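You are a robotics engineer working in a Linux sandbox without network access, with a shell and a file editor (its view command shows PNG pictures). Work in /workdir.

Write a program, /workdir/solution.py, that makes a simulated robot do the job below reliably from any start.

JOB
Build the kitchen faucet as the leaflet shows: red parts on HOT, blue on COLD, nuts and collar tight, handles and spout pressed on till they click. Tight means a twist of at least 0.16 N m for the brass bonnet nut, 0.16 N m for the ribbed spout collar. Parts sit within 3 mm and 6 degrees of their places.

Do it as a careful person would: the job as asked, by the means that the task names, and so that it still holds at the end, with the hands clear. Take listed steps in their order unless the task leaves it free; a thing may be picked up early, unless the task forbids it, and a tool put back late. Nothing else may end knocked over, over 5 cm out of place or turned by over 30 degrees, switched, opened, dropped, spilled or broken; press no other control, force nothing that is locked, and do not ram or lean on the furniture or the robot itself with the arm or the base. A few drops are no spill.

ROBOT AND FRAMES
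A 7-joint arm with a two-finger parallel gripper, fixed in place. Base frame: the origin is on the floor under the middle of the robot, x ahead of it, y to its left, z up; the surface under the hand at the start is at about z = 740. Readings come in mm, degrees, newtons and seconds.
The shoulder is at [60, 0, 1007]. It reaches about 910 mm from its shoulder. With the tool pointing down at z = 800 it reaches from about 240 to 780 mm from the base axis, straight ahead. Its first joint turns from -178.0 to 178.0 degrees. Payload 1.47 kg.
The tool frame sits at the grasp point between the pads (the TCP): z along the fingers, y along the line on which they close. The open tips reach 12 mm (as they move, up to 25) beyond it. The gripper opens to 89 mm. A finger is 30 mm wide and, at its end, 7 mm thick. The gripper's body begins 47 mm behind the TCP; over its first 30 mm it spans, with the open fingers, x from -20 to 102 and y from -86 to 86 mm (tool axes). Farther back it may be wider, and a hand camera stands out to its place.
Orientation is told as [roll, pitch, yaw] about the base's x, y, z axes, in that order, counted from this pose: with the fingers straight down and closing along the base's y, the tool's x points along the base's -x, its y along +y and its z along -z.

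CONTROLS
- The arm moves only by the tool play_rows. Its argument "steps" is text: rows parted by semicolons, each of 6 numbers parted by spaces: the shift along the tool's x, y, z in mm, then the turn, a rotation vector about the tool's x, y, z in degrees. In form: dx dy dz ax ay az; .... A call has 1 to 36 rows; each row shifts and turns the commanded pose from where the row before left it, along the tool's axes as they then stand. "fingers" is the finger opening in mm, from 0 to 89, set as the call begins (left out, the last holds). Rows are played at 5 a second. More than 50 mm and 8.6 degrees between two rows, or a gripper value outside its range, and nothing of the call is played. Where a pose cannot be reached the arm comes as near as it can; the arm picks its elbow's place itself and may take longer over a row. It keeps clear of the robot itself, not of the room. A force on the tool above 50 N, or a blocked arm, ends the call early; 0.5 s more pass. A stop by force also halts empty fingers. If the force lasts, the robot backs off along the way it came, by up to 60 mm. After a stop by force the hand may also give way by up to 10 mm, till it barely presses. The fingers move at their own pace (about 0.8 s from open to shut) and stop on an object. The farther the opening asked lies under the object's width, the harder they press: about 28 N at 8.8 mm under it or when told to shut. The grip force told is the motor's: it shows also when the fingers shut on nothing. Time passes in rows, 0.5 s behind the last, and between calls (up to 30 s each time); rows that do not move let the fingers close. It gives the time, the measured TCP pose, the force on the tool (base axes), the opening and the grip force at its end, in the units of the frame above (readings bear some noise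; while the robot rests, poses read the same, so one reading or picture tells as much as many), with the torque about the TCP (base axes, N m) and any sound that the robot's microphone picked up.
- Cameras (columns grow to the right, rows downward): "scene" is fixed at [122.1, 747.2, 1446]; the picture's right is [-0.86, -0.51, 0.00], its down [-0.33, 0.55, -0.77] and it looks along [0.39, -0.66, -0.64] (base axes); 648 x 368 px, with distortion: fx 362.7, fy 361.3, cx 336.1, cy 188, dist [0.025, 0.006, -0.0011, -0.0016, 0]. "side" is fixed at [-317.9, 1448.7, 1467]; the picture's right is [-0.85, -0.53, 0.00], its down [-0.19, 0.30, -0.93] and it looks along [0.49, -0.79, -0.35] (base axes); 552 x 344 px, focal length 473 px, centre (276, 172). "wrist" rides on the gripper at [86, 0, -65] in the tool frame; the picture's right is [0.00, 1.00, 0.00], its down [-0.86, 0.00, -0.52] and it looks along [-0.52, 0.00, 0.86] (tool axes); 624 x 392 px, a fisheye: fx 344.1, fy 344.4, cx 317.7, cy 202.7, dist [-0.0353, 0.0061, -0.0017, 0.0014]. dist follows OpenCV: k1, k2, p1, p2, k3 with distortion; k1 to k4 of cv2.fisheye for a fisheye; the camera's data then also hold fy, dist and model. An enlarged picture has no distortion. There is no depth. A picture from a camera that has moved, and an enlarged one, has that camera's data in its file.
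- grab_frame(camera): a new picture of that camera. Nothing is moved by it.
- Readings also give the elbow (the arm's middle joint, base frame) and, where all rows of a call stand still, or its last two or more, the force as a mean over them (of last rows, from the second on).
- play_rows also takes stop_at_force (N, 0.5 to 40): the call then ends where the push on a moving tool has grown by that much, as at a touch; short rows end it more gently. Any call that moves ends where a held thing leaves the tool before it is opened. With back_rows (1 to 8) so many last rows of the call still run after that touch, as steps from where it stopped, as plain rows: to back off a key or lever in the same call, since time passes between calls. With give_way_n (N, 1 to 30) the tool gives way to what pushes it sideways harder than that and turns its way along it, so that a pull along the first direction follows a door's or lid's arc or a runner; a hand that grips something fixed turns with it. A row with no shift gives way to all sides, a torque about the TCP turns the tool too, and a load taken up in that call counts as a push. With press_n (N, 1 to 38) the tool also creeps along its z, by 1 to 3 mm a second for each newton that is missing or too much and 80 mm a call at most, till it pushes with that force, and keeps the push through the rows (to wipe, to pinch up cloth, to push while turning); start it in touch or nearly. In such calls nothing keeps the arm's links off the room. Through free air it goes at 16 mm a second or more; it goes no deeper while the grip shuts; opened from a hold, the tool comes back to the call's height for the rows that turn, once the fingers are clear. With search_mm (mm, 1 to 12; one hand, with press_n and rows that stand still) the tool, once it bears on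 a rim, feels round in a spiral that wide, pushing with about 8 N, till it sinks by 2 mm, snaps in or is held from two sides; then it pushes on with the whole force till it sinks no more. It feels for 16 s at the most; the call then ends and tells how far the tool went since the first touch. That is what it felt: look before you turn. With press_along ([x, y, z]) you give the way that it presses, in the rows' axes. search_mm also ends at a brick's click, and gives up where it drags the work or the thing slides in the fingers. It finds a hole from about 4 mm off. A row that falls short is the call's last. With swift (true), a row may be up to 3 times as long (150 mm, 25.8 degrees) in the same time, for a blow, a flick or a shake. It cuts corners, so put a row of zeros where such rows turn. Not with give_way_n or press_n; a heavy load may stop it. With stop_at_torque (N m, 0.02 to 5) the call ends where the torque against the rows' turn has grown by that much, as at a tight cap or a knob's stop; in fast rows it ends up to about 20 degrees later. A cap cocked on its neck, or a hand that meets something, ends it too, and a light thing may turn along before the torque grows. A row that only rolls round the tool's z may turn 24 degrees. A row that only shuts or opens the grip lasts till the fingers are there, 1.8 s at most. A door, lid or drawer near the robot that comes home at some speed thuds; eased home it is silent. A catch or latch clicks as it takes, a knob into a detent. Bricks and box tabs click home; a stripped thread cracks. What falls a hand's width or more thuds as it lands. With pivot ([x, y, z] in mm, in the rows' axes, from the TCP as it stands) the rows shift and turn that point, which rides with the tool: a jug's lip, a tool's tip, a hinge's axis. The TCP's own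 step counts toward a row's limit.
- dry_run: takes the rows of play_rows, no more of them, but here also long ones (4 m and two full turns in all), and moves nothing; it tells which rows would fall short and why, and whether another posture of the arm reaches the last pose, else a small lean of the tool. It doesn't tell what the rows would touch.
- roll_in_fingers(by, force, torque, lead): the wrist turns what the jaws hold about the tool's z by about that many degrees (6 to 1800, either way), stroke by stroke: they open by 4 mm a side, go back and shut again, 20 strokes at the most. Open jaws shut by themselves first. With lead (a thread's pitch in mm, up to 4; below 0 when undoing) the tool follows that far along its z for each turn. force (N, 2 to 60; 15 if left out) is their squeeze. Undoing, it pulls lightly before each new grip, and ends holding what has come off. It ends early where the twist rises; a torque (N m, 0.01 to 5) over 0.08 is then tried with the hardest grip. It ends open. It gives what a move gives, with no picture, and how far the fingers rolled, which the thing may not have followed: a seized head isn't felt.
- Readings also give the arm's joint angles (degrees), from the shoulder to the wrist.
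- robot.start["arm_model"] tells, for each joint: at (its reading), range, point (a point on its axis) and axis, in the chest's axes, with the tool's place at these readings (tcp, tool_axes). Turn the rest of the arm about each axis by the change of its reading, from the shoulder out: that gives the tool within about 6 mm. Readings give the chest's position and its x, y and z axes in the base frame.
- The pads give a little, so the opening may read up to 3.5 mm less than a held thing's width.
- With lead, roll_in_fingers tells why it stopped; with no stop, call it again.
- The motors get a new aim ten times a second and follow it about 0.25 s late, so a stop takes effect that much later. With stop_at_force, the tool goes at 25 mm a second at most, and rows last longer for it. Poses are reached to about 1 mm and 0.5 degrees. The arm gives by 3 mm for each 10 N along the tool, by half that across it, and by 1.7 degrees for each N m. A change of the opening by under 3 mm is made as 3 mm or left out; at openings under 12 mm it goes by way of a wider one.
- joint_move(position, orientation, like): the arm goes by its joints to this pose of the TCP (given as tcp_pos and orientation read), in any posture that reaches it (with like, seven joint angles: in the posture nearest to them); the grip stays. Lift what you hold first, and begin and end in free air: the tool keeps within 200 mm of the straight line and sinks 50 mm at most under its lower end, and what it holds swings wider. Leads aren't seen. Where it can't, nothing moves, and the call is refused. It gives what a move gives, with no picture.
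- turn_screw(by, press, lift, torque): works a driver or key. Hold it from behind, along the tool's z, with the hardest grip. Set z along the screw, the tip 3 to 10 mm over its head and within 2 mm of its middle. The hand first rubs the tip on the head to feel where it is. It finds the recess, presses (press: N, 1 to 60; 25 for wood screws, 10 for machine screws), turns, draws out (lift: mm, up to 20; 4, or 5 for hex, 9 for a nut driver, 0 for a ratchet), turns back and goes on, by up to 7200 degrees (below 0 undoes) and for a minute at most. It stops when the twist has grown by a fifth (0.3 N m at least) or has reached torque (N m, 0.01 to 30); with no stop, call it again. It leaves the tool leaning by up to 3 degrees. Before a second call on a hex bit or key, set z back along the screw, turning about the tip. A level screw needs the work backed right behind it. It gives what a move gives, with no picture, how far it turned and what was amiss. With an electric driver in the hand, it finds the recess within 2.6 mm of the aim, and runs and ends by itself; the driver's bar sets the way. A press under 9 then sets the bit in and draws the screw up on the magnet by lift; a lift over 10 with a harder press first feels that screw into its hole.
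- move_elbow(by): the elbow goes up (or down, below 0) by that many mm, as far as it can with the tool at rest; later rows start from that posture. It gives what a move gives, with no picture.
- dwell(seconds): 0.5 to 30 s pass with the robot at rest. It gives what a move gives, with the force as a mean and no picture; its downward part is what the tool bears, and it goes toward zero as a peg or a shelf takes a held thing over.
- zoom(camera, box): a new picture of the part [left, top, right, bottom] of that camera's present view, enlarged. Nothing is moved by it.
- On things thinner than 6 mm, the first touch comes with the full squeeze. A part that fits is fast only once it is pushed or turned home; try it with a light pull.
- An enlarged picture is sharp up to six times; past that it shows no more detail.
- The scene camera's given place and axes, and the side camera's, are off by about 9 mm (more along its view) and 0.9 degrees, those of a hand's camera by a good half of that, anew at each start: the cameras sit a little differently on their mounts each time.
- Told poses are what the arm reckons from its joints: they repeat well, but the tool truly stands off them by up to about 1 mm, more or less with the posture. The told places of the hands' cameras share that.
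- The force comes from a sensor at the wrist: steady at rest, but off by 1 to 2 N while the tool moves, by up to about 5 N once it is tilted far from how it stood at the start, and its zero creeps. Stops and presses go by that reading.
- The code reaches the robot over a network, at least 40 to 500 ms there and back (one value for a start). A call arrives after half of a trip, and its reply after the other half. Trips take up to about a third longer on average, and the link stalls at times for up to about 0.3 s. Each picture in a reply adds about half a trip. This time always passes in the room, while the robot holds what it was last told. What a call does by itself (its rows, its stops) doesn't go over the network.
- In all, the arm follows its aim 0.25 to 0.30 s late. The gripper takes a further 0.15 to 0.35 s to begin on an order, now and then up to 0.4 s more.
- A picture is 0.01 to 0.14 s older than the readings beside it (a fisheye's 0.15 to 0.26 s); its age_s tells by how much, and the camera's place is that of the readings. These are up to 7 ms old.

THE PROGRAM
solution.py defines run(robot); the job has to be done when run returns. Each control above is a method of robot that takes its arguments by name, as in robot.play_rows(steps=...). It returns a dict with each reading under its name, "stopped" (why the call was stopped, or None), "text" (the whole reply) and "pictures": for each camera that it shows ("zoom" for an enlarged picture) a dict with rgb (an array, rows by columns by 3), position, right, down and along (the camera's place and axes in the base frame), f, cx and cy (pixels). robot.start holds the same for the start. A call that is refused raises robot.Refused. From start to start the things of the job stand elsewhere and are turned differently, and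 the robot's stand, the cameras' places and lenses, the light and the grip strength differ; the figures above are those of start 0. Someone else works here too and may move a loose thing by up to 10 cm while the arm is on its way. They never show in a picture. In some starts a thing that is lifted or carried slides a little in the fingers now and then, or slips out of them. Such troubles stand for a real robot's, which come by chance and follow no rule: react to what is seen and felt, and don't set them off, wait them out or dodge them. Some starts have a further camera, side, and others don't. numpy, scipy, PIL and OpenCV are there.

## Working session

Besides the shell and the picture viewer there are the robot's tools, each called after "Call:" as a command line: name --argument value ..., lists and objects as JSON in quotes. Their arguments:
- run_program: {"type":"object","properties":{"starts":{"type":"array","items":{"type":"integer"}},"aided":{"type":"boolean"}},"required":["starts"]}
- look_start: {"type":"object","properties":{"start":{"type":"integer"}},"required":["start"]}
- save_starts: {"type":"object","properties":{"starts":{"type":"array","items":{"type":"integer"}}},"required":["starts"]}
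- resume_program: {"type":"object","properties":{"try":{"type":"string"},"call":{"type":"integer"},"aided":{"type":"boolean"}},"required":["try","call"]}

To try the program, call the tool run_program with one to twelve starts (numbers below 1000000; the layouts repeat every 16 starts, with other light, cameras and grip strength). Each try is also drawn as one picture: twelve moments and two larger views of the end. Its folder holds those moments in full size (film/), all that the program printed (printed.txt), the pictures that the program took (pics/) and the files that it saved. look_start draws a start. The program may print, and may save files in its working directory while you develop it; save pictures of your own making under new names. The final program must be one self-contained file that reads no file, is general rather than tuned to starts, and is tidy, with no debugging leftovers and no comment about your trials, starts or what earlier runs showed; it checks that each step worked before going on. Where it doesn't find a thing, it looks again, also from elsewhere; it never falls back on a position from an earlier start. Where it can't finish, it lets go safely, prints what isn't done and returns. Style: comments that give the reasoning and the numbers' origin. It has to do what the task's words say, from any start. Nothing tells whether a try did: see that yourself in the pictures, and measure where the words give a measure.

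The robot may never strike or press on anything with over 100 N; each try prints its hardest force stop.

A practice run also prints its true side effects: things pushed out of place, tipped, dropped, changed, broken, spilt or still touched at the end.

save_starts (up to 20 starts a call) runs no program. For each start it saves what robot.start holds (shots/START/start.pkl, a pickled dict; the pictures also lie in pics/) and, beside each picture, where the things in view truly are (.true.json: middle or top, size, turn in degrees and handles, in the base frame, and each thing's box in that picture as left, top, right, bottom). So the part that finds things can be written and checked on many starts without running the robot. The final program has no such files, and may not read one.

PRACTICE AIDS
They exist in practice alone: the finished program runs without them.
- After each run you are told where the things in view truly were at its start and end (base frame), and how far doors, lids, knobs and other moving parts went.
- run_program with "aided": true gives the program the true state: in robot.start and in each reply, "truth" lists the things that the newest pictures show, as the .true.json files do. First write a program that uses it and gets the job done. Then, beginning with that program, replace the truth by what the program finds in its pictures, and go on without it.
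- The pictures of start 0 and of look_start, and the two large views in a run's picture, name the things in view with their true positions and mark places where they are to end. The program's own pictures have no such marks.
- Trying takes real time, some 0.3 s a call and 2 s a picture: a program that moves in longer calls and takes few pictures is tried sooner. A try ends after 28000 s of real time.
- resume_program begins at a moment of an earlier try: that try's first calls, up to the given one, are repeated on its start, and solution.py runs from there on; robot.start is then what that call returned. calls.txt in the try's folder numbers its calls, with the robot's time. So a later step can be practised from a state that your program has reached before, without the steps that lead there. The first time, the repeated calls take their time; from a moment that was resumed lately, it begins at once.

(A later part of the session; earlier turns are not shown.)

```bash
cd /workdir && cat dev/src/10_head* dev/src/80_hand*
```

```text
"""Builds the kitchen faucet as its leaflet shows.

Order: deck plate, cartridges, nuts and collar, bell covers, spout and handles.
Every thing is found in the wrist camera's pictures by fitting its known edges.
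Every move is checked against a model of the hand, the arm and the things found.
Units are mm, degrees, N and N m. A pose is a 4 x 4 matrix in the base frame.
"""
import collections
import contextlib
import functools
import itertools
import math
import re

import cv2
import numpy as np
from scipy.optimize import least_squares
from scipy.spatial.transform import Rotation

UP = np.array([0.0, 0.0, 1.0])
FINGERS_DOWN = np.diag([1.0, -1.0, -1.0])   # tool axes with the camera on the +x side
TOLD_ZERO = np.diag([-1.0, 1.0, -1.0])      # tool axes at the told orientation [0, 0, 0]
NOMINAL_BENCH = 740.0                       # from the task; measured once the deck is found


class Trouble(Exception):
    """A step did not work out; the caller may try it again."""


class Unreachable(Trouble):
    """No safe pose or way was found, or the arm fell short of it."""


class Missing(Trouble):
    """A thing was looked for everywhere, in vain."""


# ---------------------------------------------------------------- geometry

def turn(axis, degrees):
    return Rotation.from_euler(axis, degrees, degrees=True).as_matrix()


def pose(place=(0, 0, 0), axes=None):
    result = np.eye(4)
    result[:3, 3] = place
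    if axes is not None:
        result[:3, :3] = axes
    return result


def upright(x, y, z, yaw=0.0):
    return pose((x, y, z), turn('z', yaw))


def nudge(step):
    """The pose of a shift and a rotation vector."""
    return pose(step[:3], Rotation.from_rotvec(step[3:], degrees=True).as_matrix())


def shifted(frame, by):
    return pose(frame[:3, 3] + by, frame[:3, :3])


def inverse(frame):
    return pose(-frame[:3, :3].T @ frame[:3, 3], frame[:3, :3].T)


def carry(frame, points):
    return np.asarray(points, float) @ frame[:3, :3].T + frame[:3, 3]


def length(vectors):
    return np.linalg.norm(vectors, axis=-1)


def unit(vectors):
    return vectors / (length(vectors)[..., None] + 1e-12)


def wrap(degrees, period=360.0):
    return (degrees + period / 2) % period - period / 2


def bearing(vector):
    return math.degrees(math.atan2(vector[1], vector[0]))


def yaw_of(frame):
    return bearing(frame[:3, 0])


def lean_of(frame):
    return math.degrees(math.acos(np.clip(frame[2, 2], -1, 1)))


def apart(a, b):
    """Distance and angle between two poses."""
    angle = Rotation.from_matrix(a[:3, :3].T @ b[:3, :3]).magnitude()
    return length(a[:3, 3] - b[:3, 3]), math.degrees(angle)


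def tool_axes(heading, pitch=0.0):
    """The camera's side faces `heading`; pitch swings the fingers toward that side."""
    return turn('z', heading) @ FINGERS_DOWN @ turn('y', pitch)


def spread(reach, step):
    """Values from -reach to reach, through 0."""
    count = int(round(reach / step))
    return np.arange(-count, count + 1) * float(step)



# ---------------------------------------------------------------- taking and setting down

SAFE_HEIGHT = 80.0      # over the bench; the tallest loose part is 62 mm high
SPOUT_LIFT = 75.0       # its spigot is 37 mm long
SQUEEZE = 12.0          # mm under a thing's width; 8.8 already give the full 28 N


class Hand(Bench):
    """Takes things up, sets them down and makes room for that."""

    def __init__(self, robot):
        super().__init__(robot)
        self.opening = 89.0     # to which the fingers open when they let go
        self.reserved = []      # blocks over parts of the bench that are to stay free

    def choose_grip(self, thing, seats=(), without=()):
        """The cheapest grip that has room where the thing stands and at one of the seats; else None."""
        arm, solids, best = self.arm, self.solids([thing, *without]), (np.inf, None)
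        grips = righting_grips(thing.kind, rest_of(thing.frame)) if thing.fallen else grips_for(thing.kind)
        for grip in sorted(grips, key=lambda grip: grip.cost):
            if grip.cost >= best[0]:
                break
            tool = thing.frame @ grip.hold
            room = arm.room([tool], grip.opening, solids)[0]
            if room < 1.5 or lowest_point(tool, grip.width) < self.level + 1:
                continue
            room = min(room, arm.room([tool], grip.width, solids)[0])
            cost = grip.cost + arm.strain(tool) + 0.03 * abs(arm.polar(tool)[3])
            if cost + 6 * max(0, 6 - room) >= best[0] or not arm.kinematics.solve([tool])[1][0]:
                continue
            room = min(room, self.way_out(thing, grip, solids))
            cost += 6 * max(0, 6 - room)
            if room > 1.5 and cost < best[0]:
                eye = carry(shifted(tool, grip.reach * grip.way), CAMERA_PLACE)
                cost += 20 * solids.hide(carry(thing.frame, thing.shape.points), eye).mean()
                cost += min(self.seat_costs(grip.hold, grip.opening, seats, solids), default=0)
                if cost < best[0]:
                    best = cost, grip
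        trace('grip', thing, round(best[0], 1), best[1] and (best[1].pitch, best[1].width, best[1].opening, best[1].cost))
        return best[1]

    def way_out(self, thing, grip, solids):
        """Picks the straight way between the grip and free air. Returns the room along it."""
        arm, tool, best = self.arm, thing.frame @ grip.hold, -np.inf
        if thing.kind == 'spout':
            # It leaves its hole along its stem. From aside, the hand has to come in under its bend.
            lift = SPOUT_LIFT * thing.frame[:3, 2]
            grip.way, grip.reach = (unit(lift), SPOUT_LIFT) if grip.pitch < 45 else (-tool[:3, 2], 60.0)
            frames = [shifted(tool, share * grip.reach * grip.way) for share in np.linspace(0, 1, 5)]
            room = arm.clearance(frames + [shifted(tool, lift)], grip.opening, solids).min()
            return room if grip.pitch < 45 else min(room, arm.room(frames, grip.opening, Solids(thing.blocks)).min())
        # The way may lean along the pads: with the hand, or a little against it, out from under an edge.
        pitch = arm.polar(tool)[4]
        back = unit(tool[:3, 0] * (1, 1, 0)) * (1 if pitch < -1 else -1)
        for lean in np.radians(sorted({0, round(abs(pitch)), 25, 45}) + [10, -10]):
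            way = math.cos(lean) * UP + math.sin(lean) * back
            frames = [shifted(tool, share * SAFE_HEIGHT / way[2] * way) for share in np.linspace(0, 1, 9)]
            # The thing may stand in touch with something, but must not be drawn into it.
            gaps = [solids.distance(carry(frame @ inverse(grip.hold), thing.shape.skin)).min() for frame in frames]
            room = min(arm.clearance(frames, grip.opening, solids).min(), min(gaps[1:]) + max(0, 3 - gaps[0]))
            if room > best + 0.5:
                best, grip.way, grip.reach = room, way, SAFE_HEIGHT / way[2]
            if room > 5:
                break
        return best

    def seat_cost(self, hold, opening, seat, solids):
        """What it costs to bring a thing down onto a seat with this hold; inf if it cannot be done."""
        arm, tool = self.arm, seat @ hold
        if abs(tool[2, 1]) > 0.45 or tool[2, 2] > 0.1:      # one finger would lie under it, or both point upward
            return np.inf
        room = arm.room([tool], opening, solids)[0]
        if room > 1 and arm.strain(tool) < 15 and lowest_point(tool, opening - 8) > self.level + 1:
            room = min(room, arm.clearance([shifted(tool, z * UP) for z in (0, 30, 75)], opening, solids).min())
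            if room > 1:
                return arm.strain(tool) + 0.05 * abs(arm.polar(tool)[3]) + 3 * max(0, 4 - room)
        return np.inf

    def seat_costs(self, hold, opening, seats, solids):
        """The same for several seats; those on which it stands up are much preferred."""
        least = min(map(lean_of, seats), default=0)
        return [self.seat_cost(hold, opening, seat, solids) + 3 * (lean_of(seat) - least) for seat in seats]

    def best_seat(self, seats):
        """The seat that suits the thing as it is held now."""
        costs = self.seat_costs(inverse(self.arm.load[1]), self.opening, seats, self.solids())
        if np.isinf(min(costs, default=np.inf)):
            raise Unreachable(f'no room to set the {self.arm.load[0]} down')
        return seats[int(np.argmin(costs))]

    def still_there(self, thing):
        """Refits a thing in a close picture. It may have been moved since it was seen."""
        view, blocks = self.look_at(thing, thing.frame, 8), self.blocks([thing])
        if len(view.edges(thing.shape, thing.frame, blocks)[0]) < 0.3 * len(thing.shape.points):
            trace('hidden', thing)
            return True                 # hidden from here; the grip will tell
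        if thing.kind == 'spout':
            frame = match_spout(thing.frame, [view], blocks)
            score = merit(thing, frame, [view], blocks)
        else:
            frame, score = self.match_loose(thing, thing.frame, [view], 5, thing.kind in FALLEN)
        trace('close', thing, view.number, round(score, 2), (inverse(thing.frame) @ frame)[:3, 3], round(apart(thing.frame, frame)[1], 1))
        if score > 0.8:
            thing.frame = frame
        return score > 0.8

    def approach(self, thing, choose):
        """Goes over the thing, and makes sure that it and its neighbours are where the map has them."""
        arm = self.arm
        for _ in range(6):
            grip, expected = choose(), thing.frame
            if grip is None:
                raise Unreachable(f'no grip for the {thing}')
            self.way_out(thing, grip, self.solids([thing]))
            arm.travel(shifted(thing.frame @ grip.hold, grip.reach * grip.way), grip.opening)
            near = [other for other in self.loose() if other is not thing and length(other.middle - thing.middle) < 200]
            if near:
                self.take_stock([arm.look()], near)
            if not self.still_there(thing):
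                self.lose(thing)
            if self.lost():
                self.seek()
            elif np.all(np.array(apart(expected, thing.frame)) < (2, 5)):
                return grip
        raise Trouble(f'the {thing} does not keep its place')

    def reach_in(self, thing, grip):
        """From over the thing down into the grip's pose, stopping at any touch.

        Someone may move the thing at the last moment, and a light part tips over before a touch
        is felt. So it is looked at once more, just before the tips pass its top.
        """
        arm, tool = self.arm, thing.frame @ grip.hold
        free = shifted(tool, grip.reach * grip.way)
        arm.settle(free, within=1.0)
        over = (carry(thing.frame, thing.shape.skin)[:, 2].max() + 5 - lowest_point(tool, grip.opening)) / max(grip.way[2], 0.1)
        if over < grip.reach and not thing.mounted:
            expected = thing.frame
            if arm.straight(shifted(tool, over * grip.way), stop_at_force=LIGHT_TOUCH) or not self.still_there(thing) \
                    or np.any(np.array(apart(thing.frame, expected)) > (3, 8)):
                arm.straight(free)
                raise Trouble(f'the {thing} is not where it was')
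            tool = shifted(tool, (thing.frame - expected)[:3, 3])
        if arm.straight(tool, stop_at_force=LIGHT_TOUCH) and apart(arm.pose, tool)[0] > 3:
            arm.straight(free)
            raise Trouble(f'the hand met something on its way to the {thing}')
        arm.settle(tool, within=0.8)

    def grasp(self, thing, grip):
        """From over the thing, reaches in and shuts the fingers on it."""
        arm = self.arm
        self.reach_in(thing, grip)
        arm.fingers(max(0, grip.width - SQUEEZE))
        gap = arm.gap
        if not -4.5 < gap - grip.width < 3:
            arm.fingers(grip.opening)
            arm.straight(shifted(arm.pose, grip.reach * grip.way))
            raise Trouble(f'the fingers stopped at {gap} mm, which is not the {thing}')
        # The pads have drawn it to their middle.
        planned, hold = inverse(grip.hold), inverse(arm.pose) @ thing.frame
        arm.load = thing, pose((hold[0, 3], planned[1, 3], hold[2, 3]), planned[:3, :3])
        self.opening = grip.opening

    def take(self, thing, seats=()):
        """Lifts a thing into free air with a grip that suits one of the seats."""
        arm = self.arm
        grip = self.approach(thing, lambda: self.choose_grip(thing, seats))
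        self.grasp(thing, grip)
        start, tare = arm.pose, arm.force
        free = shifted(start, SPOUT_LIFT * thing.frame[:3, 2] if thing.kind == 'spout' else grip.reach * grip.way)
        for _ in range(6):
            if not arm.straight(free, stop_at_force=10):
                break
            # A jolt in the fingers ends a lift too. A side load pries the spout fast in its hole; it is eased.
            load = arm.force - tare
            trace('lift stopped', load)
            if length(load) > 25:
                break
            ease = 0.25 * load * (1, 1, 0) * (length(load[:2]) > 2)
            arm.straight(shifted(arm.pose, ease))
            free = shifted(free, ease)
        stuck = apart(arm.pose, free)[0] > 10
        # What has slid far may hang by little. It is put back and taken anew, if the hand has room for that.
        slid = not stuck and self.measure_load() > 8 and thing.kind != 'spout'
        back = thing.frame @ inverse(arm.load[1])
        if stuck or slid and arm.clearance([back], grip.opening, self.solids())[0] > 0:
            arm.straight(shifted(back, 4 * UP), stop_at_force=LIGHT_TOUCH)
            arm.push(arm.pose, 3, arm.pose[2, 3] - 8)
            self.let_go(thing.frame)
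            raise Trouble(f'the {thing} ' + ('did not come up' if stuck else 'slid in the fingers'))

    def measure_load(self):
        """Fits the held thing's pose in the fingers, where it may have slid. Returns how far it had."""
        arm = self.arm
        thing, hold = arm.load
        view, blocks = self.look_at(thing, arm.pose @ hold, 10), self.blocks()
        was = view.tool @ hold
        frame = match_held(thing, was, view, blocks)
        trace_hold(thing, view, frame, was, merit(thing, frame, [view], blocks))
        if merit(thing, frame, [view], blocks) < 0.6:
            return 0.0                  # glare or the like; the touch will tell
        arm.load = thing, inverse(view.tool) @ frame
        ends = lattice(spread(100, 100) if thing.kind == 'plate' else (0,), (0,), (0, thing.shape.height))
        return length(carry(frame, ends) - carry(was, ends)).max()

    def hold_at(self, frame):
        """Brings the held thing's foot exactly to a pose near by."""
        arm = self.arm
        thing, hold = arm.load
        ends = lattice((-VALVE_SPACING, VALVE_SPACING) if thing.kind == 'plate' else (0,))
        arm.straight(frame @ inverse(hold), stop_at_force=LIGHT_TOUCH)
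        arm.settle(frame @ inverse(hold), carry(hold, ends))

    def bring_over(self, seats, rise):
        """Carries the held thing to `rise` over the best of the seats, and returns that seat."""
        arm = self.arm
        seat = self.best_seat(seats)
        arm.travel(shifted(seat, (rise + 15) * UP) @ inverse(arm.load[1]))
        for _ in range(4):
            if self.measure_load() > 2.5:
                seat = self.best_seat([seat] if len(seats) == 1 else seats)
                arm.travel(shifted(seat, (rise + 15) * UP) @ inverse(arm.load[1]))
            else:
                break
        self.hold_at(shifted(seat, rise * UP))
        return seat

    def let_go(self, frame, rise=SAFE_HEIGHT):
        """Opens and backs away; the thing is then taken to be at `frame`."""
        arm = self.arm
        arm.load[0].frame, arm.load = frame, None
        arm.fingers(self.opening)
        arm.withdraw(rise)

    def free_spots(self, thing):
        """Places on the bench with much room round them, where the hand gets at a thing from above.

        The spout stands only in its holder.
        """
        if thing.kind == 'spout':
            return turned(self.holder.frame, (-90, 0, 90, 180))
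        bench = shifted(self.deck.frame, -DECK_HEIGHT * UP)
        grid = lattice(np.arange(BENCH_FRONT + 40, 130, 15), np.arange(BENCH_END + 60, 380, 15))
        points = carry(bench, grid)
        solids = Solids(self.blocks([thing]) + self.reserved)
        # The hand is wider higher up, so tall things count from farther off.
        room = np.min([solids.each(points + z * UP).min(0) - extra for z, extra in ((10, 0), (70, 35), (130, 60))], 0)
        reach = length((points - self.arm.kinematics.shoulder)[:, :2])
        # The hand reaches the bench best at about 490 mm; leaning far, as it does to right a part, hardly elsewhere.
        awkward = np.maximum(0, np.abs(reach - 490) - (60 if thing.fallen else 140))
        worth = np.minimum(room, 65) - 0.3 * awkward - 0.02 * length(points - self.arm.pose[:3, 3])
        # A part that falls bounces or rolls some 50 mm, so the bench's edges are shunned.
        worth -= 0.5 * np.maximum(0, 85 - np.minimum(grid[:, 0] - BENCH_FRONT, grid[:, 1] - BENCH_END))
        spots = []
        for index in np.argsort(-worth):
            if room[index] > 35 and len(spots) < 3 and all(length(points[index] - spot) > 60 for spot in spots):
                spots.append(points[index])
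        yaws = (90, 270) if thing.kind == 'plate' else range(0, 360, 45)
        standing = [pose(spot, bench[:3, :3] @ turn('z', yaw)) for spot in spots for yaw in yaws]
        if not thing.fallen:
            return standing
        # A fallen part may have to be carried off as it lies, and laid across the line of reach, before it can be turned up.
        across = [upright(*spot, bearing(spot - self.arm.kinematics.shoulder) + side) for spot in spots for side in (90, -90)]
        as_it_lies = inverse(upright(*thing.middle[:2], self.level, bearing(thing.frame[:3, 2]))) @ thing.frame
        if rest_of(thing.frame) == LYING:
            return standing + [frame @ as_it_lies for frame in across]
        period, side = int(thing.shape.period), turn('y', 90) @ turn('z', thing.shape.period / 2)
        on_its_side = pose(-(thing.shape.skin @ side[2]).min() * UP, side)
        return [seat for frame in across for rest in (on_its_side, as_it_lies)
                for seat in turned(frame @ rest, range(0, 360, period or 30))]

    def set_down(self):
        """Stands the held thing on a free spot of the bench."""
        arm = self.arm
        rise = 40 if arm.load[0].kind == 'spout' else 8
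        seat = self.bring_over(self.free_spots(arm.load[0]), rise)
        arm.push(arm.pose, 3, arm.pose[2, 3] - rise - 8)
        self.let_go(seat)

    def move_aside(self, thing):
        trace('moving aside', thing)
        self.take(thing, self.free_spots(thing))
        self.set_down()

    def make_room(self, thing, seats):
        """Sees to it that the thing can be taken with a grip that suits the seats."""
        for _ in range(6):
            if not thing.fallen and self.choose_grip(thing, seats):
                return
            if thing.kind == 'plate':
                self.draw_out(thing, seats)
                continue
            # Either it is first stood somewhere else, or up to three neighbours are.
            goals = ([] if thing.fallen else seats) + ([] if thing.kind == 'spout' else self.free_spots(thing))
            near = sorted((other for other in self.loose() if other is not thing),
                          key=lambda other: length(other.middle - thing.middle))[:3]
            groups = (group for count in range(4) for group in itertools.combinations(near, count))
            group = next((group for group in groups if self.choose_grip(thing, goals, group)), None)
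            if group is None:
                break
            self.move_aside(next((other for other in group if self.choose_grip(other)), thing))
        self.lose(thing)        # a fresh look may show it otherwise
        raise Trouble(f'there is no room to take the {thing}')

    # A plate that lies close along the deck leaves no room for the far finger. It is
    # drawn out first, with a corner of the shut fingertips hooked into its middle hole.

    def choose_hook(self, plate, shift, without=()):
        """The hook with the most room all along the drag, or None; and that room."""
        arm, solids, best = self.arm, self.solids([plate, *without]), (1.5, None)
        for heading, pitch in itertools.product(spread(45, 15), (30, 40, 50)):
            hook = hook_for(yaw_of(self.deck.frame) - yaw_of(plate.frame) + heading, pitch)
            frames = [shifted(plate.frame @ hook.hold, share * shift) for share in np.linspace(0, 1, 5)]
            frames += [shifted(frames[-1], 40 * UP)]
            if arm.room(frames, 0, solids).min() > best[0]:
                room = min(8, arm.clearance(frames, 0, solids).min(), self.way_out(plate, hook, solids) + 2)
                room -= 0.02 * (abs(heading) + pitch - 30) + 0.1 * max(map(arm.strain, frames))
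                best = max(best, (room, hook), key=lambda item: item[0])
        return best[1]

    def plan_drag(self, plate, seats):
        """The shift that frees the plate and disturbs the fewest parts, and those parts."""
        start, others = plate.frame, [thing for thing in self.loose() if thing is not plate]
        fixed, plans = self.solids([plate] + others), []
        outline_now = carry(start, plate.shape.skin) + 3 * UP
        for x, y in itertools.product(range(-10, -131, -10), spread(80, 20)):
            shift = self.deck.frame[:3, :3] @ (x, y, 0)
            if carry(inverse(self.deck.frame), start[:3, 3] + shift)[0] < BENCH_FRONT + 45:
                continue
            swept = np.vstack([outline_now + share * shift for share in np.linspace(0, 1, 8)[1:]])

            def in_the_way(solids):
                return solids.distance(swept).min() < min(6, solids.distance(outline_now).min() - 0.5)

            if not in_the_way(fixed):
                hit = [thing for thing in others if in_the_way(Solids(thing.blocks))]
                plans.append((length(shift) + 200 * len(hit), shift, hit))
        try:
            for spare in (0, 1, 2):     # so many more of the nearest parts may have to make room for the hand
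                for _, shift, hit in sorted(plans, key=lambda plan: plan[0]):
                    # The plate lags behind the hook by the play in its hole.
                    plate.frame = shifted(start, shift - 12 * unit(shift))
                    rest = sorted((thing for thing in others if thing not in hit), key=lambda thing: length(thing.middle - plate.middle))
                    hit = hit + rest[:spare]
                    if self.choose_grip(plate, seats, hit):
                        plate.frame = start
                        if self.choose_hook(plate, shift, hit):
                            return shift, hit
        finally:
            plate.frame = start
        raise Trouble('the plate cannot be drawn out')

    def draw_out(self, plate, seats):
        arm = self.arm
        shift, in_the_way = self.plan_drag(plate, seats)
        trace('drag', shift, [str(t) for t in in_the_way])
        self.reserved = [b for share in (0, 0.5, 1) for b in placed(shifted(plate.frame, share * shift), plate.shape.blocks)]
        for thing in in_the_way:
            self.move_aside(thing)
        self.reserved, planned_from = [], plate.frame
        hook = self.approach(plate, lambda: self.choose_hook(plate, shift))
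        if in_the_way and self.plan_drag(plate, seats)[1] or apart(planned_from, plate.frame)[0] > 5:
            return                      # things stand otherwise by now; it is planned anew
        self.reach_in(plate, hook)
        before = arm.pose
        arm.straight(shifted(before, shift), step=5, stop_at_force=10)
        went = (arm.pose - before)[:3, 3] * (1, 1, 0)
        arm.straight(shifted(arm.pose, -2 * unit(went)))
        plate.frame = shifted(plate.frame, went - min(6, length(went)) * unit(went))
        arm.straight(shifted(arm.pose, 20 * unit(UP - arm.pose[:3, 2])))
        arm.withdraw(SAFE_HEIGHT)
        views, blocks = [arm.look()], self.blocks([plate])
        frame, _ = search(plate.shape, views, turned(plate.frame, spread(20, 1)), lattice(spread(8, 2), spread(8, 2)), blocks, 2)
        frame = match(plate, frame, views, blocks)
        trace('dragged', round(merit(plate, frame, views, blocks), 2), (frame - plate.frame)[:3, 3], apart(frame, plate.frame))
        if merit(plate, frame, views, blocks) > 0.8:
            plate.frame = frame
        else:
            self.lose(plate)
            self.seek()
```

```bash
cd /workdir && cat dev/src/60_bench* dev/src/70_grips*
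```

```text
# ---------------------------------------------------------------- knowing the bench

LOOSE_KINDS = ('plate', 'cartridge', 'nut', 'collar', 'bell', 'handle')


class Bench:
    """What stands where, and the looking that finds it out."""

    def __init__(self, robot):
        self.arm = Arm(robot, self.solids)
        self.things = []
        self.level = NOMINAL_BENCH
        self.deck = self.hot_side = None
        self.holder = Thing('holder')
        self.mapped = False

    def blocks(self, without=()):
        held = self.arm.load and self.arm.load[0]
        blocks = [] if self.deck is None else placed(self.deck.frame, NEXT_WORKPLACE)
        return blocks + [b for thing in self.things for b in thing.blocks if thing is not held and thing not in without]

    def solids(self, without=()):
        # Until the tall things are mapped, all is taken to be as tall as the leaflet. After
        # that the bench is set 6 mm low, so that tips meant to be near it do not count as a hit.
        top = self.level + (-6 if self.mapped else SHAPES['leaflet'].height)
        return Solids(self.blocks(without) + [MAST, block((0, 0, top - 500), (3000, 3000, 500))])

    def go_to_see(self, target, distances, cost, blocks=()):
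        """Moves the camera to where it sees a point; False if there is no such place."""
        for frame in itertools.islice(self.arm.viewpoints(target, distances, cost, blocks), 3):
            with contextlib.suppress(Unreachable):
                self.arm.travel(frame, 89)
                return True
        return False

    def look_at(self, thing, frame, margin):
        """An enlarged picture of a thing; of the long plate only the part near the hand."""
        points = carry(frame, thing.shape.skin)
        near = length((points - self.arm.pose[:3, 3])[:, :2]) < 95
        if thing.kind == 'plate' and near.mean() > 0.4 and self.arm.pose[2, 3] < frame[2, 3] + 150:
            points = points[near]
        return self.arm.look(points + lattice((-margin, margin), (-margin, margin))[:, None])

    def find_deck(self):
        """Sweeps round the robot from high up until the deck shows."""
        arm = self.arm
        here = arm.polar(arm.pose)[1]
        arm.straight(pose(arm.from_polar([400, here, 1130, 0, 0, 0])[0, :3, 3], arm.pose[:3, :3]))
        arm.take_posture(arm.kinematics.solve(arm.from_polar([400, here, 1130, 0, 22, 0]))[0][0])
        for reach, pitch, first in ((400, 22, 0), (430, 36, 20), (340, 5, 0)):
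            for azimuth in first + np.array([0, 40, -40, 80, -80]):
                arm.travel(arm.from_polar([reach, azimuth, 1130, 0, pitch, 0])[0], 89)
                score, frame, side = spot_deck(arm.look())
                if score > 0.35 and self.calibrate(frame):
                    self.hot_side = side
                    return
        raise Missing('the deck was not found')

    def calibrate(self, frame):
        """Fits the deck's pose and the camera's mount together, from views turned and tilted against each other."""
        arm, shape, views, whole = self.arm, SHAPES['deck'], [], []
        mount, leeway = np.zeros(6), (20, 20, 20, 0, 0, 5)
        for wanted_heading, wanted_pitch in ((0, 30), (0, 0), (60, 45), (120, 15), (0, 60), (-60, 15), (-120, 0)):
            target = carry(frame, (-20, 0, 15))
            if not self.go_to_see(target, (300, 350, 400), lambda heading, pitch, back:
                                  0.5 * abs(heading - wanted_heading) + abs(pitch - wanted_pitch)):
                continue
            view = arm.look(carry(frame, lattice((-75, 30), (-140, 140), (0, 35))))
            views.append(view)
            # Each view is first matched by itself, since the mount's error may shift it by 15 mm.
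            own, _ = search(shape, [view], turned(frame, spread(2, 1)),
                            lattice(spread(16, 2), spread(16, 2), spread(12, 4)), grain=2.5)
            own, _ = fit(shape, [view], own, (5, 5, 8, 1, 1, 2), reaches=(2.5, 1.5, 1))
            if agreement(shape, [view], own, lattice())[0] < 0.35:
                views.pop()
                if not views:
                    return False
                continue
            view.matched = view.project(carry(own, shape.points))
            frame, mount = join_views(views, frame, mount)
            arm.mount = mount
            if len(views) % 2:
                whole.append(arm.look())
        if len(views) >= 4:
            frame, arm.mount = fit(shape, views, frame, leeway, reaches=(1.2, 0.8), mount=mount)
        if len(views) < 4 or agreement(shape, views, frame, lattice())[0] < 0.4:
            arm.mount = np.zeros(6)
            return False
        shifts = []
        for view in whole:
            view.set_mount(arm.mount)
            own = match(Thing('deck'), frame, [view], (), 5)
            shifts.append(view.project(own[:3, 3]) - view.project(frame[:3, 3]))
        arm.lens_shift = np.median(shifts, 0)
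        trace('lens', np.array(shifts).ravel())
        self.deck = Thing('deck', frame)
        self.things = [self.deck]
        self.level = frame[2, 3] - DECK_HEIGHT
        return True

    def calibrate_closely(self):
        """Refits the deck and the mount from just over the pipes.

        From afar, a fifth of a degree in the arm's reckoning already puts them over 1 mm off.
        Seen with the hand turned different ways, a pipe is found relative to the fingers' axis.
        """
        arm, frame, shape, views = self.arm, self.deck.frame, self.deck.shape, []
        for side, heading, pitch, height in ((1, -120, 0, 45), (1, 0, 0, 35), (1, 120, 0, 45), (0, 90, 0, 90), (0, 0, 30, 40),
                                             (0, 0, -25, 50), (-1, 120, 0, 45), (-1, 0, 0, 35), (-1, -120, 0, 45)):
            top = carry(frame, (0, side * VALVE_SPACING, MIDDLE_TOP))
            axes = tool_axes(bearing(top - arm.kinematics.shoulder) + heading, pitch)
            goal = pose(top - height * axes[:, 2], axes)
            if arm.clearance([goal], 89, self.solids())[0] > 6:
                arm.travel(goal, 89)
                views.append(arm.look(carry(frame, lattice((-60, 20), side * VALVE_SPACING + np.array((-25, 25)), (0, 35)))))
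        blocks = self.blocks([self.deck])
        better, _ = search(shape, views, [frame], lattice(spread(4, 0.5), spread(4, 0.5)), blocks)
        # The deck's height is kept: from straight above, it cannot be told from the camera's.
        better, mount = fit(shape, views, better, (3, 3, 0, 0, 0, 1), blocks, (1.5, 0.9, 0.6, 0.4), mount=arm.mount)
        trace('close calibration', len(views), (better - frame)[:3, 3], mount - arm.mount, mount, agreement(shape, views, better, lattice(), blocks, 0.4))
        if len(views) < 4 or agreement(shape, views, better, lattice(), blocks)[0] < 0.3:
            return
        arm.mount = mount
        for thing in self.things:       # all was seen from afar, with much the same error
            if thing.frame is not None:
                thing.frame = better @ inverse(frame) @ thing.frame

    def tour(self, stations, distances=(390, 440, 500, 560)):
        """Whole pictures of some spots (x, y), each from a given lean and side; all in the deck's frame."""
        views = []
        for x, y, lean, side in stations:
            target = carry(self.deck.frame, (x, y, -DECK_HEIGHT))
            way = self.deck.frame[:3, :3] @ turn('z', side) @ turn('y', lean) @ UP
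            if self.go_to_see(target, distances, seen_from(way)):
                views.append(self.arm.look())
        return views

    def survey(self, parts):
        """Maps the fixtures, then the loose parts."""
        leaflet, holder, spout = Thing('leaflet'), self.holder, next(p for p in parts if p.kind == 'spout')
        self.things += [leaflet, holder] + parts
        views = []
        for stations in TOURS:
            views += self.tour(stations)
            self.identify([thing for thing in (leaflet, holder) if thing.frame is None], views)
            if holder.frame is not None and spout.frame is None:
                self.find_spout(spout, views)
            self.mapped = all(thing.frame is not None for thing in (leaflet, holder, spout))
            self.identify([part for part in parts if part.frame is None and part is not spout], views)
            if not self.lost():
                return
        raise Missing('not found: ' + ', '.join(map(str, self.lost())))

    def lost(self):
        return [thing for thing in self.things if thing.frame is None]

    def loose(self):
        """The parts that stand on the bench at known places."""
        held = self.arm.load and self.arm.load[0]
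        return [thing for thing in self.things if thing.kind in LOOSE_KINDS and thing.frame is not None
                and not thing.mounted and thing is not held]

    def lose(self, thing):
        thing.frame, thing.last_seen, thing.mounted = None, thing.middle, False

    def take_stock(self, views, things):
        """Strikes off the map those things whose places the pictures show empty."""
        for thing in things:
            blocks = self.blocks([thing])
            clear = [view for view in views if length(view.eye - thing.middle) < 450 and
                     len(view.edges(thing.shape, thing.frame, blocks)[0]) > 0.6 * len(thing.shape.points)]
            if clear and not thing.fallen and merit(thing, match(thing, thing.frame, clear, blocks, 3), clear, blocks) < 0.7:
                trace('gone', thing)
                self.lose(thing)

    def seek(self):
        """Looks for the things that were moved or dropped: round where they were last, then all over."""
        views = []
        for stations, distances in self.search_plan():
            views += self.tour(stations, distances)
            self.take_stock(views, self.loose())
            for thing in self.lost():
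                if thing.kind == 'spout':
                    self.find_spout(thing, views)
            self.identify([thing for thing in self.lost() if thing.kind != 'spout'], views, anyhow=True)
            if not self.lost():
                return
        raise Missing('not found: ' + ', '.join(map(str, self.lost())))

    def search_plan(self):
        places = [carry(inverse(self.deck.frame), thing.last_seen)[:2] for thing in self.lost()]
        for x, y in places:
            yield ((x, y, 0, 0), (x, y, 35, 180)), (300, 350, 400, 460)
            yield ((x, y, 30, 90), (x, y, 30, 270)), (300, 350, 400, 460)
        for stations in TOURS:
            yield stations, (390, 440, 500, 560)

    def chart(self, views):
        return Chart(shifted(self.deck.frame, -DECK_HEIGHT * UP), 360, 540, views, self.blocks())

    def identify(self, wanted, views, anyhow=False):
        """Gives each wanted thing the best match in the pictures that no other thing explains.

        Where no match is good enough, the likely ones get a close look.
        anyhow: the things may have fallen over, which only a close look can tell.
        """
        if not views:
            return
        chart, blocks, matches = self.chart(views), self.blocks(), []
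        for thing in {str(thing): thing for thing in wanted}.values():
            toppled = anyhow and thing.kind in FALLEN
            for rank, frame in enumerate(self.candidates(thing, chart)):
                if not self.taken(thing, frame):
                    frame = match(thing, frame, views, blocks, 40 if thing.kind == 'leaflet' else 4)
                    score = merit(thing, frame, views, blocks)
                    if toppled:
                        score = min(0.8 + 0.05 * (score - rank) if thing.colour else score, 0.99)
                    matches.append((score, str(thing), frame))
            if toppled and not thing.colour:
                matches += [(0.98 - length(frame[:2, 3] - thing.last_seen[:2]) / 1000, str(thing), frame)
                            for frame in self.unexplained(chart)]
        for score, name, frame in sorted(matches, key=lambda item: -item[0]):
            thing = next((thing for thing in wanted if str(thing) == name and thing.frame is None), None)
            if thing is None or score < 0.6 or self.gap_to(frame) < 0:
                continue
            if score < 1 and thing.kind in LOOSE_KINDS:
                frame, score = self.check_closely(thing, frame, anyhow and thing.kind in FALLEN)
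            if score > 1 and not self.taken(thing, frame):
                thing.frame = frame

    def gap_to(self, frame):
        """From a place on the bench to the nearest known thing."""
        return Solids(self.blocks()).distance(carry(frame, [8 * UP]))[0]

    def unexplained(self, chart):
        """Rough frames of what stands out on the bench and is not on the map."""
        ends = np.array([BENCH_FRONT, BENCH_END]) + 10
        return [frame for frame in chart.by_contrast()
                if self.gap_to(frame) > 12 and ((inverse(self.deck.frame) @ frame)[:2, 3] > ends).all()]

    def check_closely(self, thing, frame, toppled):
        """Matches a thing in enlarged pictures. Returns its pose and the match's merit.

        From above, the two ends of a part on its side look alike. So one that may have toppled is seen from two sides.
        """
        blocks, reach, views = self.blocks(), 16 if toppled or thing.colour else 6, []
        middle = carry(frame, thing.shape.middle)
        sides = bearing(self.arm.kinematics.shoulder - middle) + np.array([45, -45])
        for way in [turn('z', side) @ turn('y', 35) @ UP for side in sides] if toppled else [UP]:
            if self.go_to_see(middle, (300, 350, 400, 460), seen_from(way), blocks):
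                views.append(self.look_at(thing, frame, 2 * reach))
        if not views:
            return frame, 0.0
        frame, score = self.match_loose(thing, frame, views, reach, toppled)
        trace('checked', thing, views[-1].number, frame[:2, 3], round(lean_of(frame)), round(score, 2))
        return frame, score

    def match_loose(self, thing, frame, views, reach, toppled):
        """A loose thing's pose near a rough one, standing or else toppled, and the match's merit."""
        blocks, lying = self.blocks([thing]), rest_of(frame) == LYING
        place = upright(*carry(frame, thing.shape.middle)[:2], self.level, bearing(frame[:3, 2]) if lying else 0)
        frames = [match(thing, frame if rest_of(frame) == STANDING else place, views, blocks, reach)]
        if toppled:
            frames += match_fallen(thing, place, views, blocks, reach, spread(24, 6) if lying else range(0, 360, 6))
        # Among so many poses a wrong one reaches 0.3 by chance; the right one reaches about 0.6.
        scores = [agreement(thing.shape, views, frame, lattice(), blocks, 0.5)[0] for frame in frames]
        trace('   rests', np.array(scores))
        # The hole in the top of a part that is upside down shows from below too, so it also fits a standing one.
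        scores = [score * (1.15 if rest_of(frame) == UPSIDE_DOWN else 1) for score, frame in zip(scores, frames)]
        frame = frames[int(np.argmax(scores)) if max(scores) > TOPPLED_AGREEMENT else 0]
        return frame, merit(thing, frame, views, blocks)

    def candidates(self, thing, chart):
        if thing.colour:
            return chart.by_colour(thing.colour, round(thing.shape.paint[0][0, 2]), 5)
        if thing.kind == 'leaflet':     # it faces the worker, as the deck's labels do
            behind = inverse(self.deck.frame)
            return [frame for frame in chart.by_edges(thing.shape, 30, spread(40, 1.25)) if (behind @ frame)[0, 3] > 0][:8]
        if thing.kind == 'holder':      # it is screwed to the bench, square to the deck
            return chart.by_edges(thing.shape, 4, (0, 90, 180, 270))
        return chart.by_edges(thing.shape, 5)

    def taken(self, thing, frame):
        """Whether the thing would cut into a known one there."""
        return Solids(self.blocks([thing])).distance(carry(frame, thing.shape.skin)).min() < -2

    def find_spout(self, spout, views):
        """It stands in the holder's hole, free to swivel, and leans toward its mouth."""
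        blocks = self.blocks([self.holder])
        frames = [frame @ pose(axes=turn('y', 2)) for frame in turned(self.holder.frame, np.arange(0, 360, 2))]
        frame, _ = search(spout.shape, views, frames, lattice(), blocks, 2.5)
        frame, _ = fit(spout.shape, views, frame, (0.5, 0.5, 0, 0.3, 0.3, 4), blocks, (3, 2, 1))
        if merit(spout, frame, views, blocks) > 1:
            spout.frame = frame


def join_views(views, frame, mount):
    """The deck's pose and the mount that best explain where each view shows the deck."""
    points = SHAPES['deck'].points

    def misses(values):
        now = carry(frame @ upright(*values[:4]), points[::8])
        for view in views:
            view.set_mount(values[4:])
        return np.concatenate([values[4:] / MOUNT_LEEWAY] + [(view.project(now) - view.matched[::8]).ravel() for view in views])

    values = least_squares(misses, np.r_[np.zeros(4), mount], loss='soft_l1', f_scale=2).x
    misses(values)
    return frame @ upright(*values[:4]), values[4:]


# Stations for Bench.tour. The first tour looks down all round the deck and under its front
# edge; the others are for what that one missed, from other places and sides.
TOURS = (((-140, 280, 0, 0), (-80, 0, 30, 180), (-140, -280, 0, 0), (130, -330, 0, 0), (130, 0, 0, 0), (130, 300, 0, 0)),
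         ((0, 250, 30, 120), (-80, 100, 40, 150), (-80, -100, 40, 210), (0, -220, 30, 240), (100, -100, 20, 270), (100, 100, 20, 90)),
         ((250, 420, 15, 180), (-220, 420, 0, 0), (-230, 0, 0, 0), (-220, -420, 0, 0), (250, -420, 15, 180), (0, 0, 55, 180)))


# ---------------------------------------------------------------- choosing a grip

class Grip:
    """One way to take a thing. hold: the tool's pose in the thing's frame."""

    def __init__(self, cost, width, point, heading, pitch, aside=0.0, spare=14.0, depth=None):
        """point: where the pads' lowest corner is to be; aside: how far off their middle the thing is held.

        With a depth, the point instead lies between the pads, that far behind their tips.
        """
        self.pitch, self.width, self.opening = pitch, width, width + spare
        # Fingers straight down slip least; a narrow opening or the pad's edge leave less room for error.
        self.cost = cost + abs(wrap(pitch, 180)) + 2 * abs(aside) + 2 * max(0, 14 - spare)
        sine, axes = math.sin(math.radians(pitch)), tool_axes(heading, pitch)
        if depth is None:
            # A tilted pad meets the thing near its low corner, so that as much of it as can be bears.
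            across, depth = -10.5 * math.sin(math.radians(2 * pitch)), 0
            point = point + (15 * abs(sine) + across * sine) * UP + aside * turn('z', heading)[:, 0]
        else:
            across = -aside
        self.hold = pose(point - axes @ (across, 0, tip_reach(width) - depth), axes)
        self.way = self.reach = None        # the way out to free air, and its length


PITCHES = (0, 10, -10, 20, -20, 30, -30, 40, -40, 50, 60)
ALL_ROUND = range(0, 360, 15)
BETWEEN_KNOBS, ALONG_KNOBS = np.arange(45, 360, 90), np.arange(0, 360, 90)      # of a handle


def family(cost, width, point, headings, asides=(0,), pitches=PITCHES, spares=(14, 8), depth=None):
    return [Grip(cost, width, point, *rest, depth) for rest in itertools.product(headings, pitches, asides, spares)]


def on_gooseneck(x):
    return np.array([x, 0, SPOUT_STEM + math.sqrt(x * (2 * SPOUT_BEND - x))])


@functools.cache
def righting_grips(kind, rest):
    """For a fallen part. The hand leans one way to take it and the other way to set it down.

    That turns it by a quarter turn, so a part that is upside down is first laid on its side.
    Near the bench the hand can lean by 70 degrees with its camera on top, and by 40 the other way.
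    """
    slants = np.array([30, -30, 40, -40, 50, -50, 60, -60, 70, -70, 89, -89])
    if kind == 'cartridge':
        return [grip for z in (24, 27) for grip in family(z, 20, z * UP, (0, 180), (-10, 10), slants[2:], depth=6)]
    if kind == 'handle' and rest == LYING:
        return [grip for depth in (14, 10) for width, headings in ((45, BETWEEN_KNOBS), (58, ALONG_KNOBS))
                for grip in family(-3 * depth, width, HANDLE_HUB, headings, pitches=slants, depth=depth)]
    # The nut lies on a flat, so it is taken by its corners. Only the pads' corners reach it, or the handle's foot.
    width, z, asides, depth, headings = {'nut': (39, 7.5, (10,), 4, np.arange(30, 360, 60)),
                                         'handle': (24, 8, (10,), 6, BETWEEN_KNOBS),
                                         'collar': (38, 15, (0, 5), 7, range(0, 360, 30)),
                                         'bell': (50, 14, (-5, 0, 5), 7, range(0, 360, 30))}[kind]
    slants, straight, deep = (np.array([-30, 55, 60, 70]), 89, 13) if rest == LYING else (np.array([150, 235, 240, 250]), 180, 5.5)
    return (family(0, width, z * UP, headings, asides, slants, (14,), depth)
            + family(90, width, z * UP, headings, (0,), (straight,), (14,), deep))


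@functools.cache
def grips_for(kind):
    """Deep grips cost least, since a thing may slide down between the pads by 15 mm and more."""
    between, along = BETWEEN_KNOBS, ALONG_KNOBS
    if kind == 'plate':
        return [grip for x in spread(30, 15) for grip in family(0.5 * abs(x), 56, (x, 0, 1.5), (0, 180), pitches=PITCHES[:5])]
    if kind == 'spout':
        # Best by its bend, over its centre of mass at x = 36: held by the stem, it swings far round if it slips.
        return (family(0, 18, on_gooseneck(36), (0, 180), pitches=PITCHES[:7], spares=(24,), depth=26)
                + family(15, 18, on_gooseneck(24), (0, 180), pitches=PITCHES[:7], spares=(24,), depth=26)
                + family(70, 18, (4, 0, SPOUT_STEM), (0, 180), pitches=PITCHES[:7], spares=(24,))
                + family(40, 18, (0, 0, 100), ALL_ROUND, (7,), (45, 60, 75), (24,)))
    if kind == 'cartridge':     # by its neck; all below that goes into the pipe
        return family(0, 16, (0, 0, 29), ALL_ROUND, spread(10, 5))
    if kind == 'nut':           # by its flats, or less well a little askew
        flats = np.arange(0, 360, 60)
        return (family(0, 34, (0, 0, 1.5), flats, spread(10, 5))
                + family(30, 35.5, (0, 0, 1.5), np.r_[flats - 12, flats + 12], spread(10, 5), spares=(11,)))
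    if kind == 'handle':        # with two knobs on the two edges of each pad, else by the ends of two knobs
        return (family(0, 45, HANDLE_HUB, between, pitches=PITCHES[:5], depth=17)
                + family(20, 45, HANDLE_HUB, between, pitches=PITCHES[:1], depth=7)
                + family(20, 45, HANDLE_HUB, between, pitches=PITCHES[1:3], depth=10)
                + family(20, 58, HANDLE_HUB, along, spread(5, 5), depth=15)
                + family(45, 58, HANDLE_HUB, along, spread(5, 5), depth=7)
                + family(45, 58, HANDLE_HUB, np.r_[along - 12, along + 12], spread(5, 5), depth=15)
                + family(70, 58, HANDLE_HUB, np.r_[along - 12, along + 12], spread(5, 5), PITCHES[:5], depth=7)
                + family(100, 58, HANDLE_HUB, np.r_[along - 12, along, along + 12], spread(10, 5), PITCHES[:3], depth=4.5))
    width = {'collar': 38, 'bell': 50}[kind]
    return (family(0, width, (0, 0, 2.5), ALL_ROUND, spread(10, 5))
            + family(30, width, (0, 0, 16), ALL_ROUND, spread(10, 5), spares=(8,)))


def grips_on_pipe(kind):
    """For turning and pushing a handle or the spout: from straight above, over its axis.

    The spout is taken so deep that the palm is 4 mm over its bend. The pads slide at about
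    25 N, and then the palm pushes on.
    """
    if kind == 'spout':
        return family(0, 18, (4, 0, SPOUT_STEM - 18), (0, 180), pitches=(0,), spares=(24,))
    return [grip for grip in grips_for(kind) if grip.cost == 0]


def hook_for(heading, pitch):
    """The shut fingers, leaning, with their low corner 7 mm deep in the plate's middle hole.

    At that depth the corner is about 16 by 14 mm across, in a hole of 29 mm.
    """
    hook, axes = Grip(0, 0, (0, 0, 0), heading, pitch, spare=0), tool_axes(heading, pitch)
    middle = 7 / math.tan(math.radians(2 * pitch))      # of that section, from the corner
    hook.hold = pose(5 * UP - middle * turn('z', heading)[:, 0] - axes @ (-15, 0, tip_reach(0)), axes)
    return hook
```

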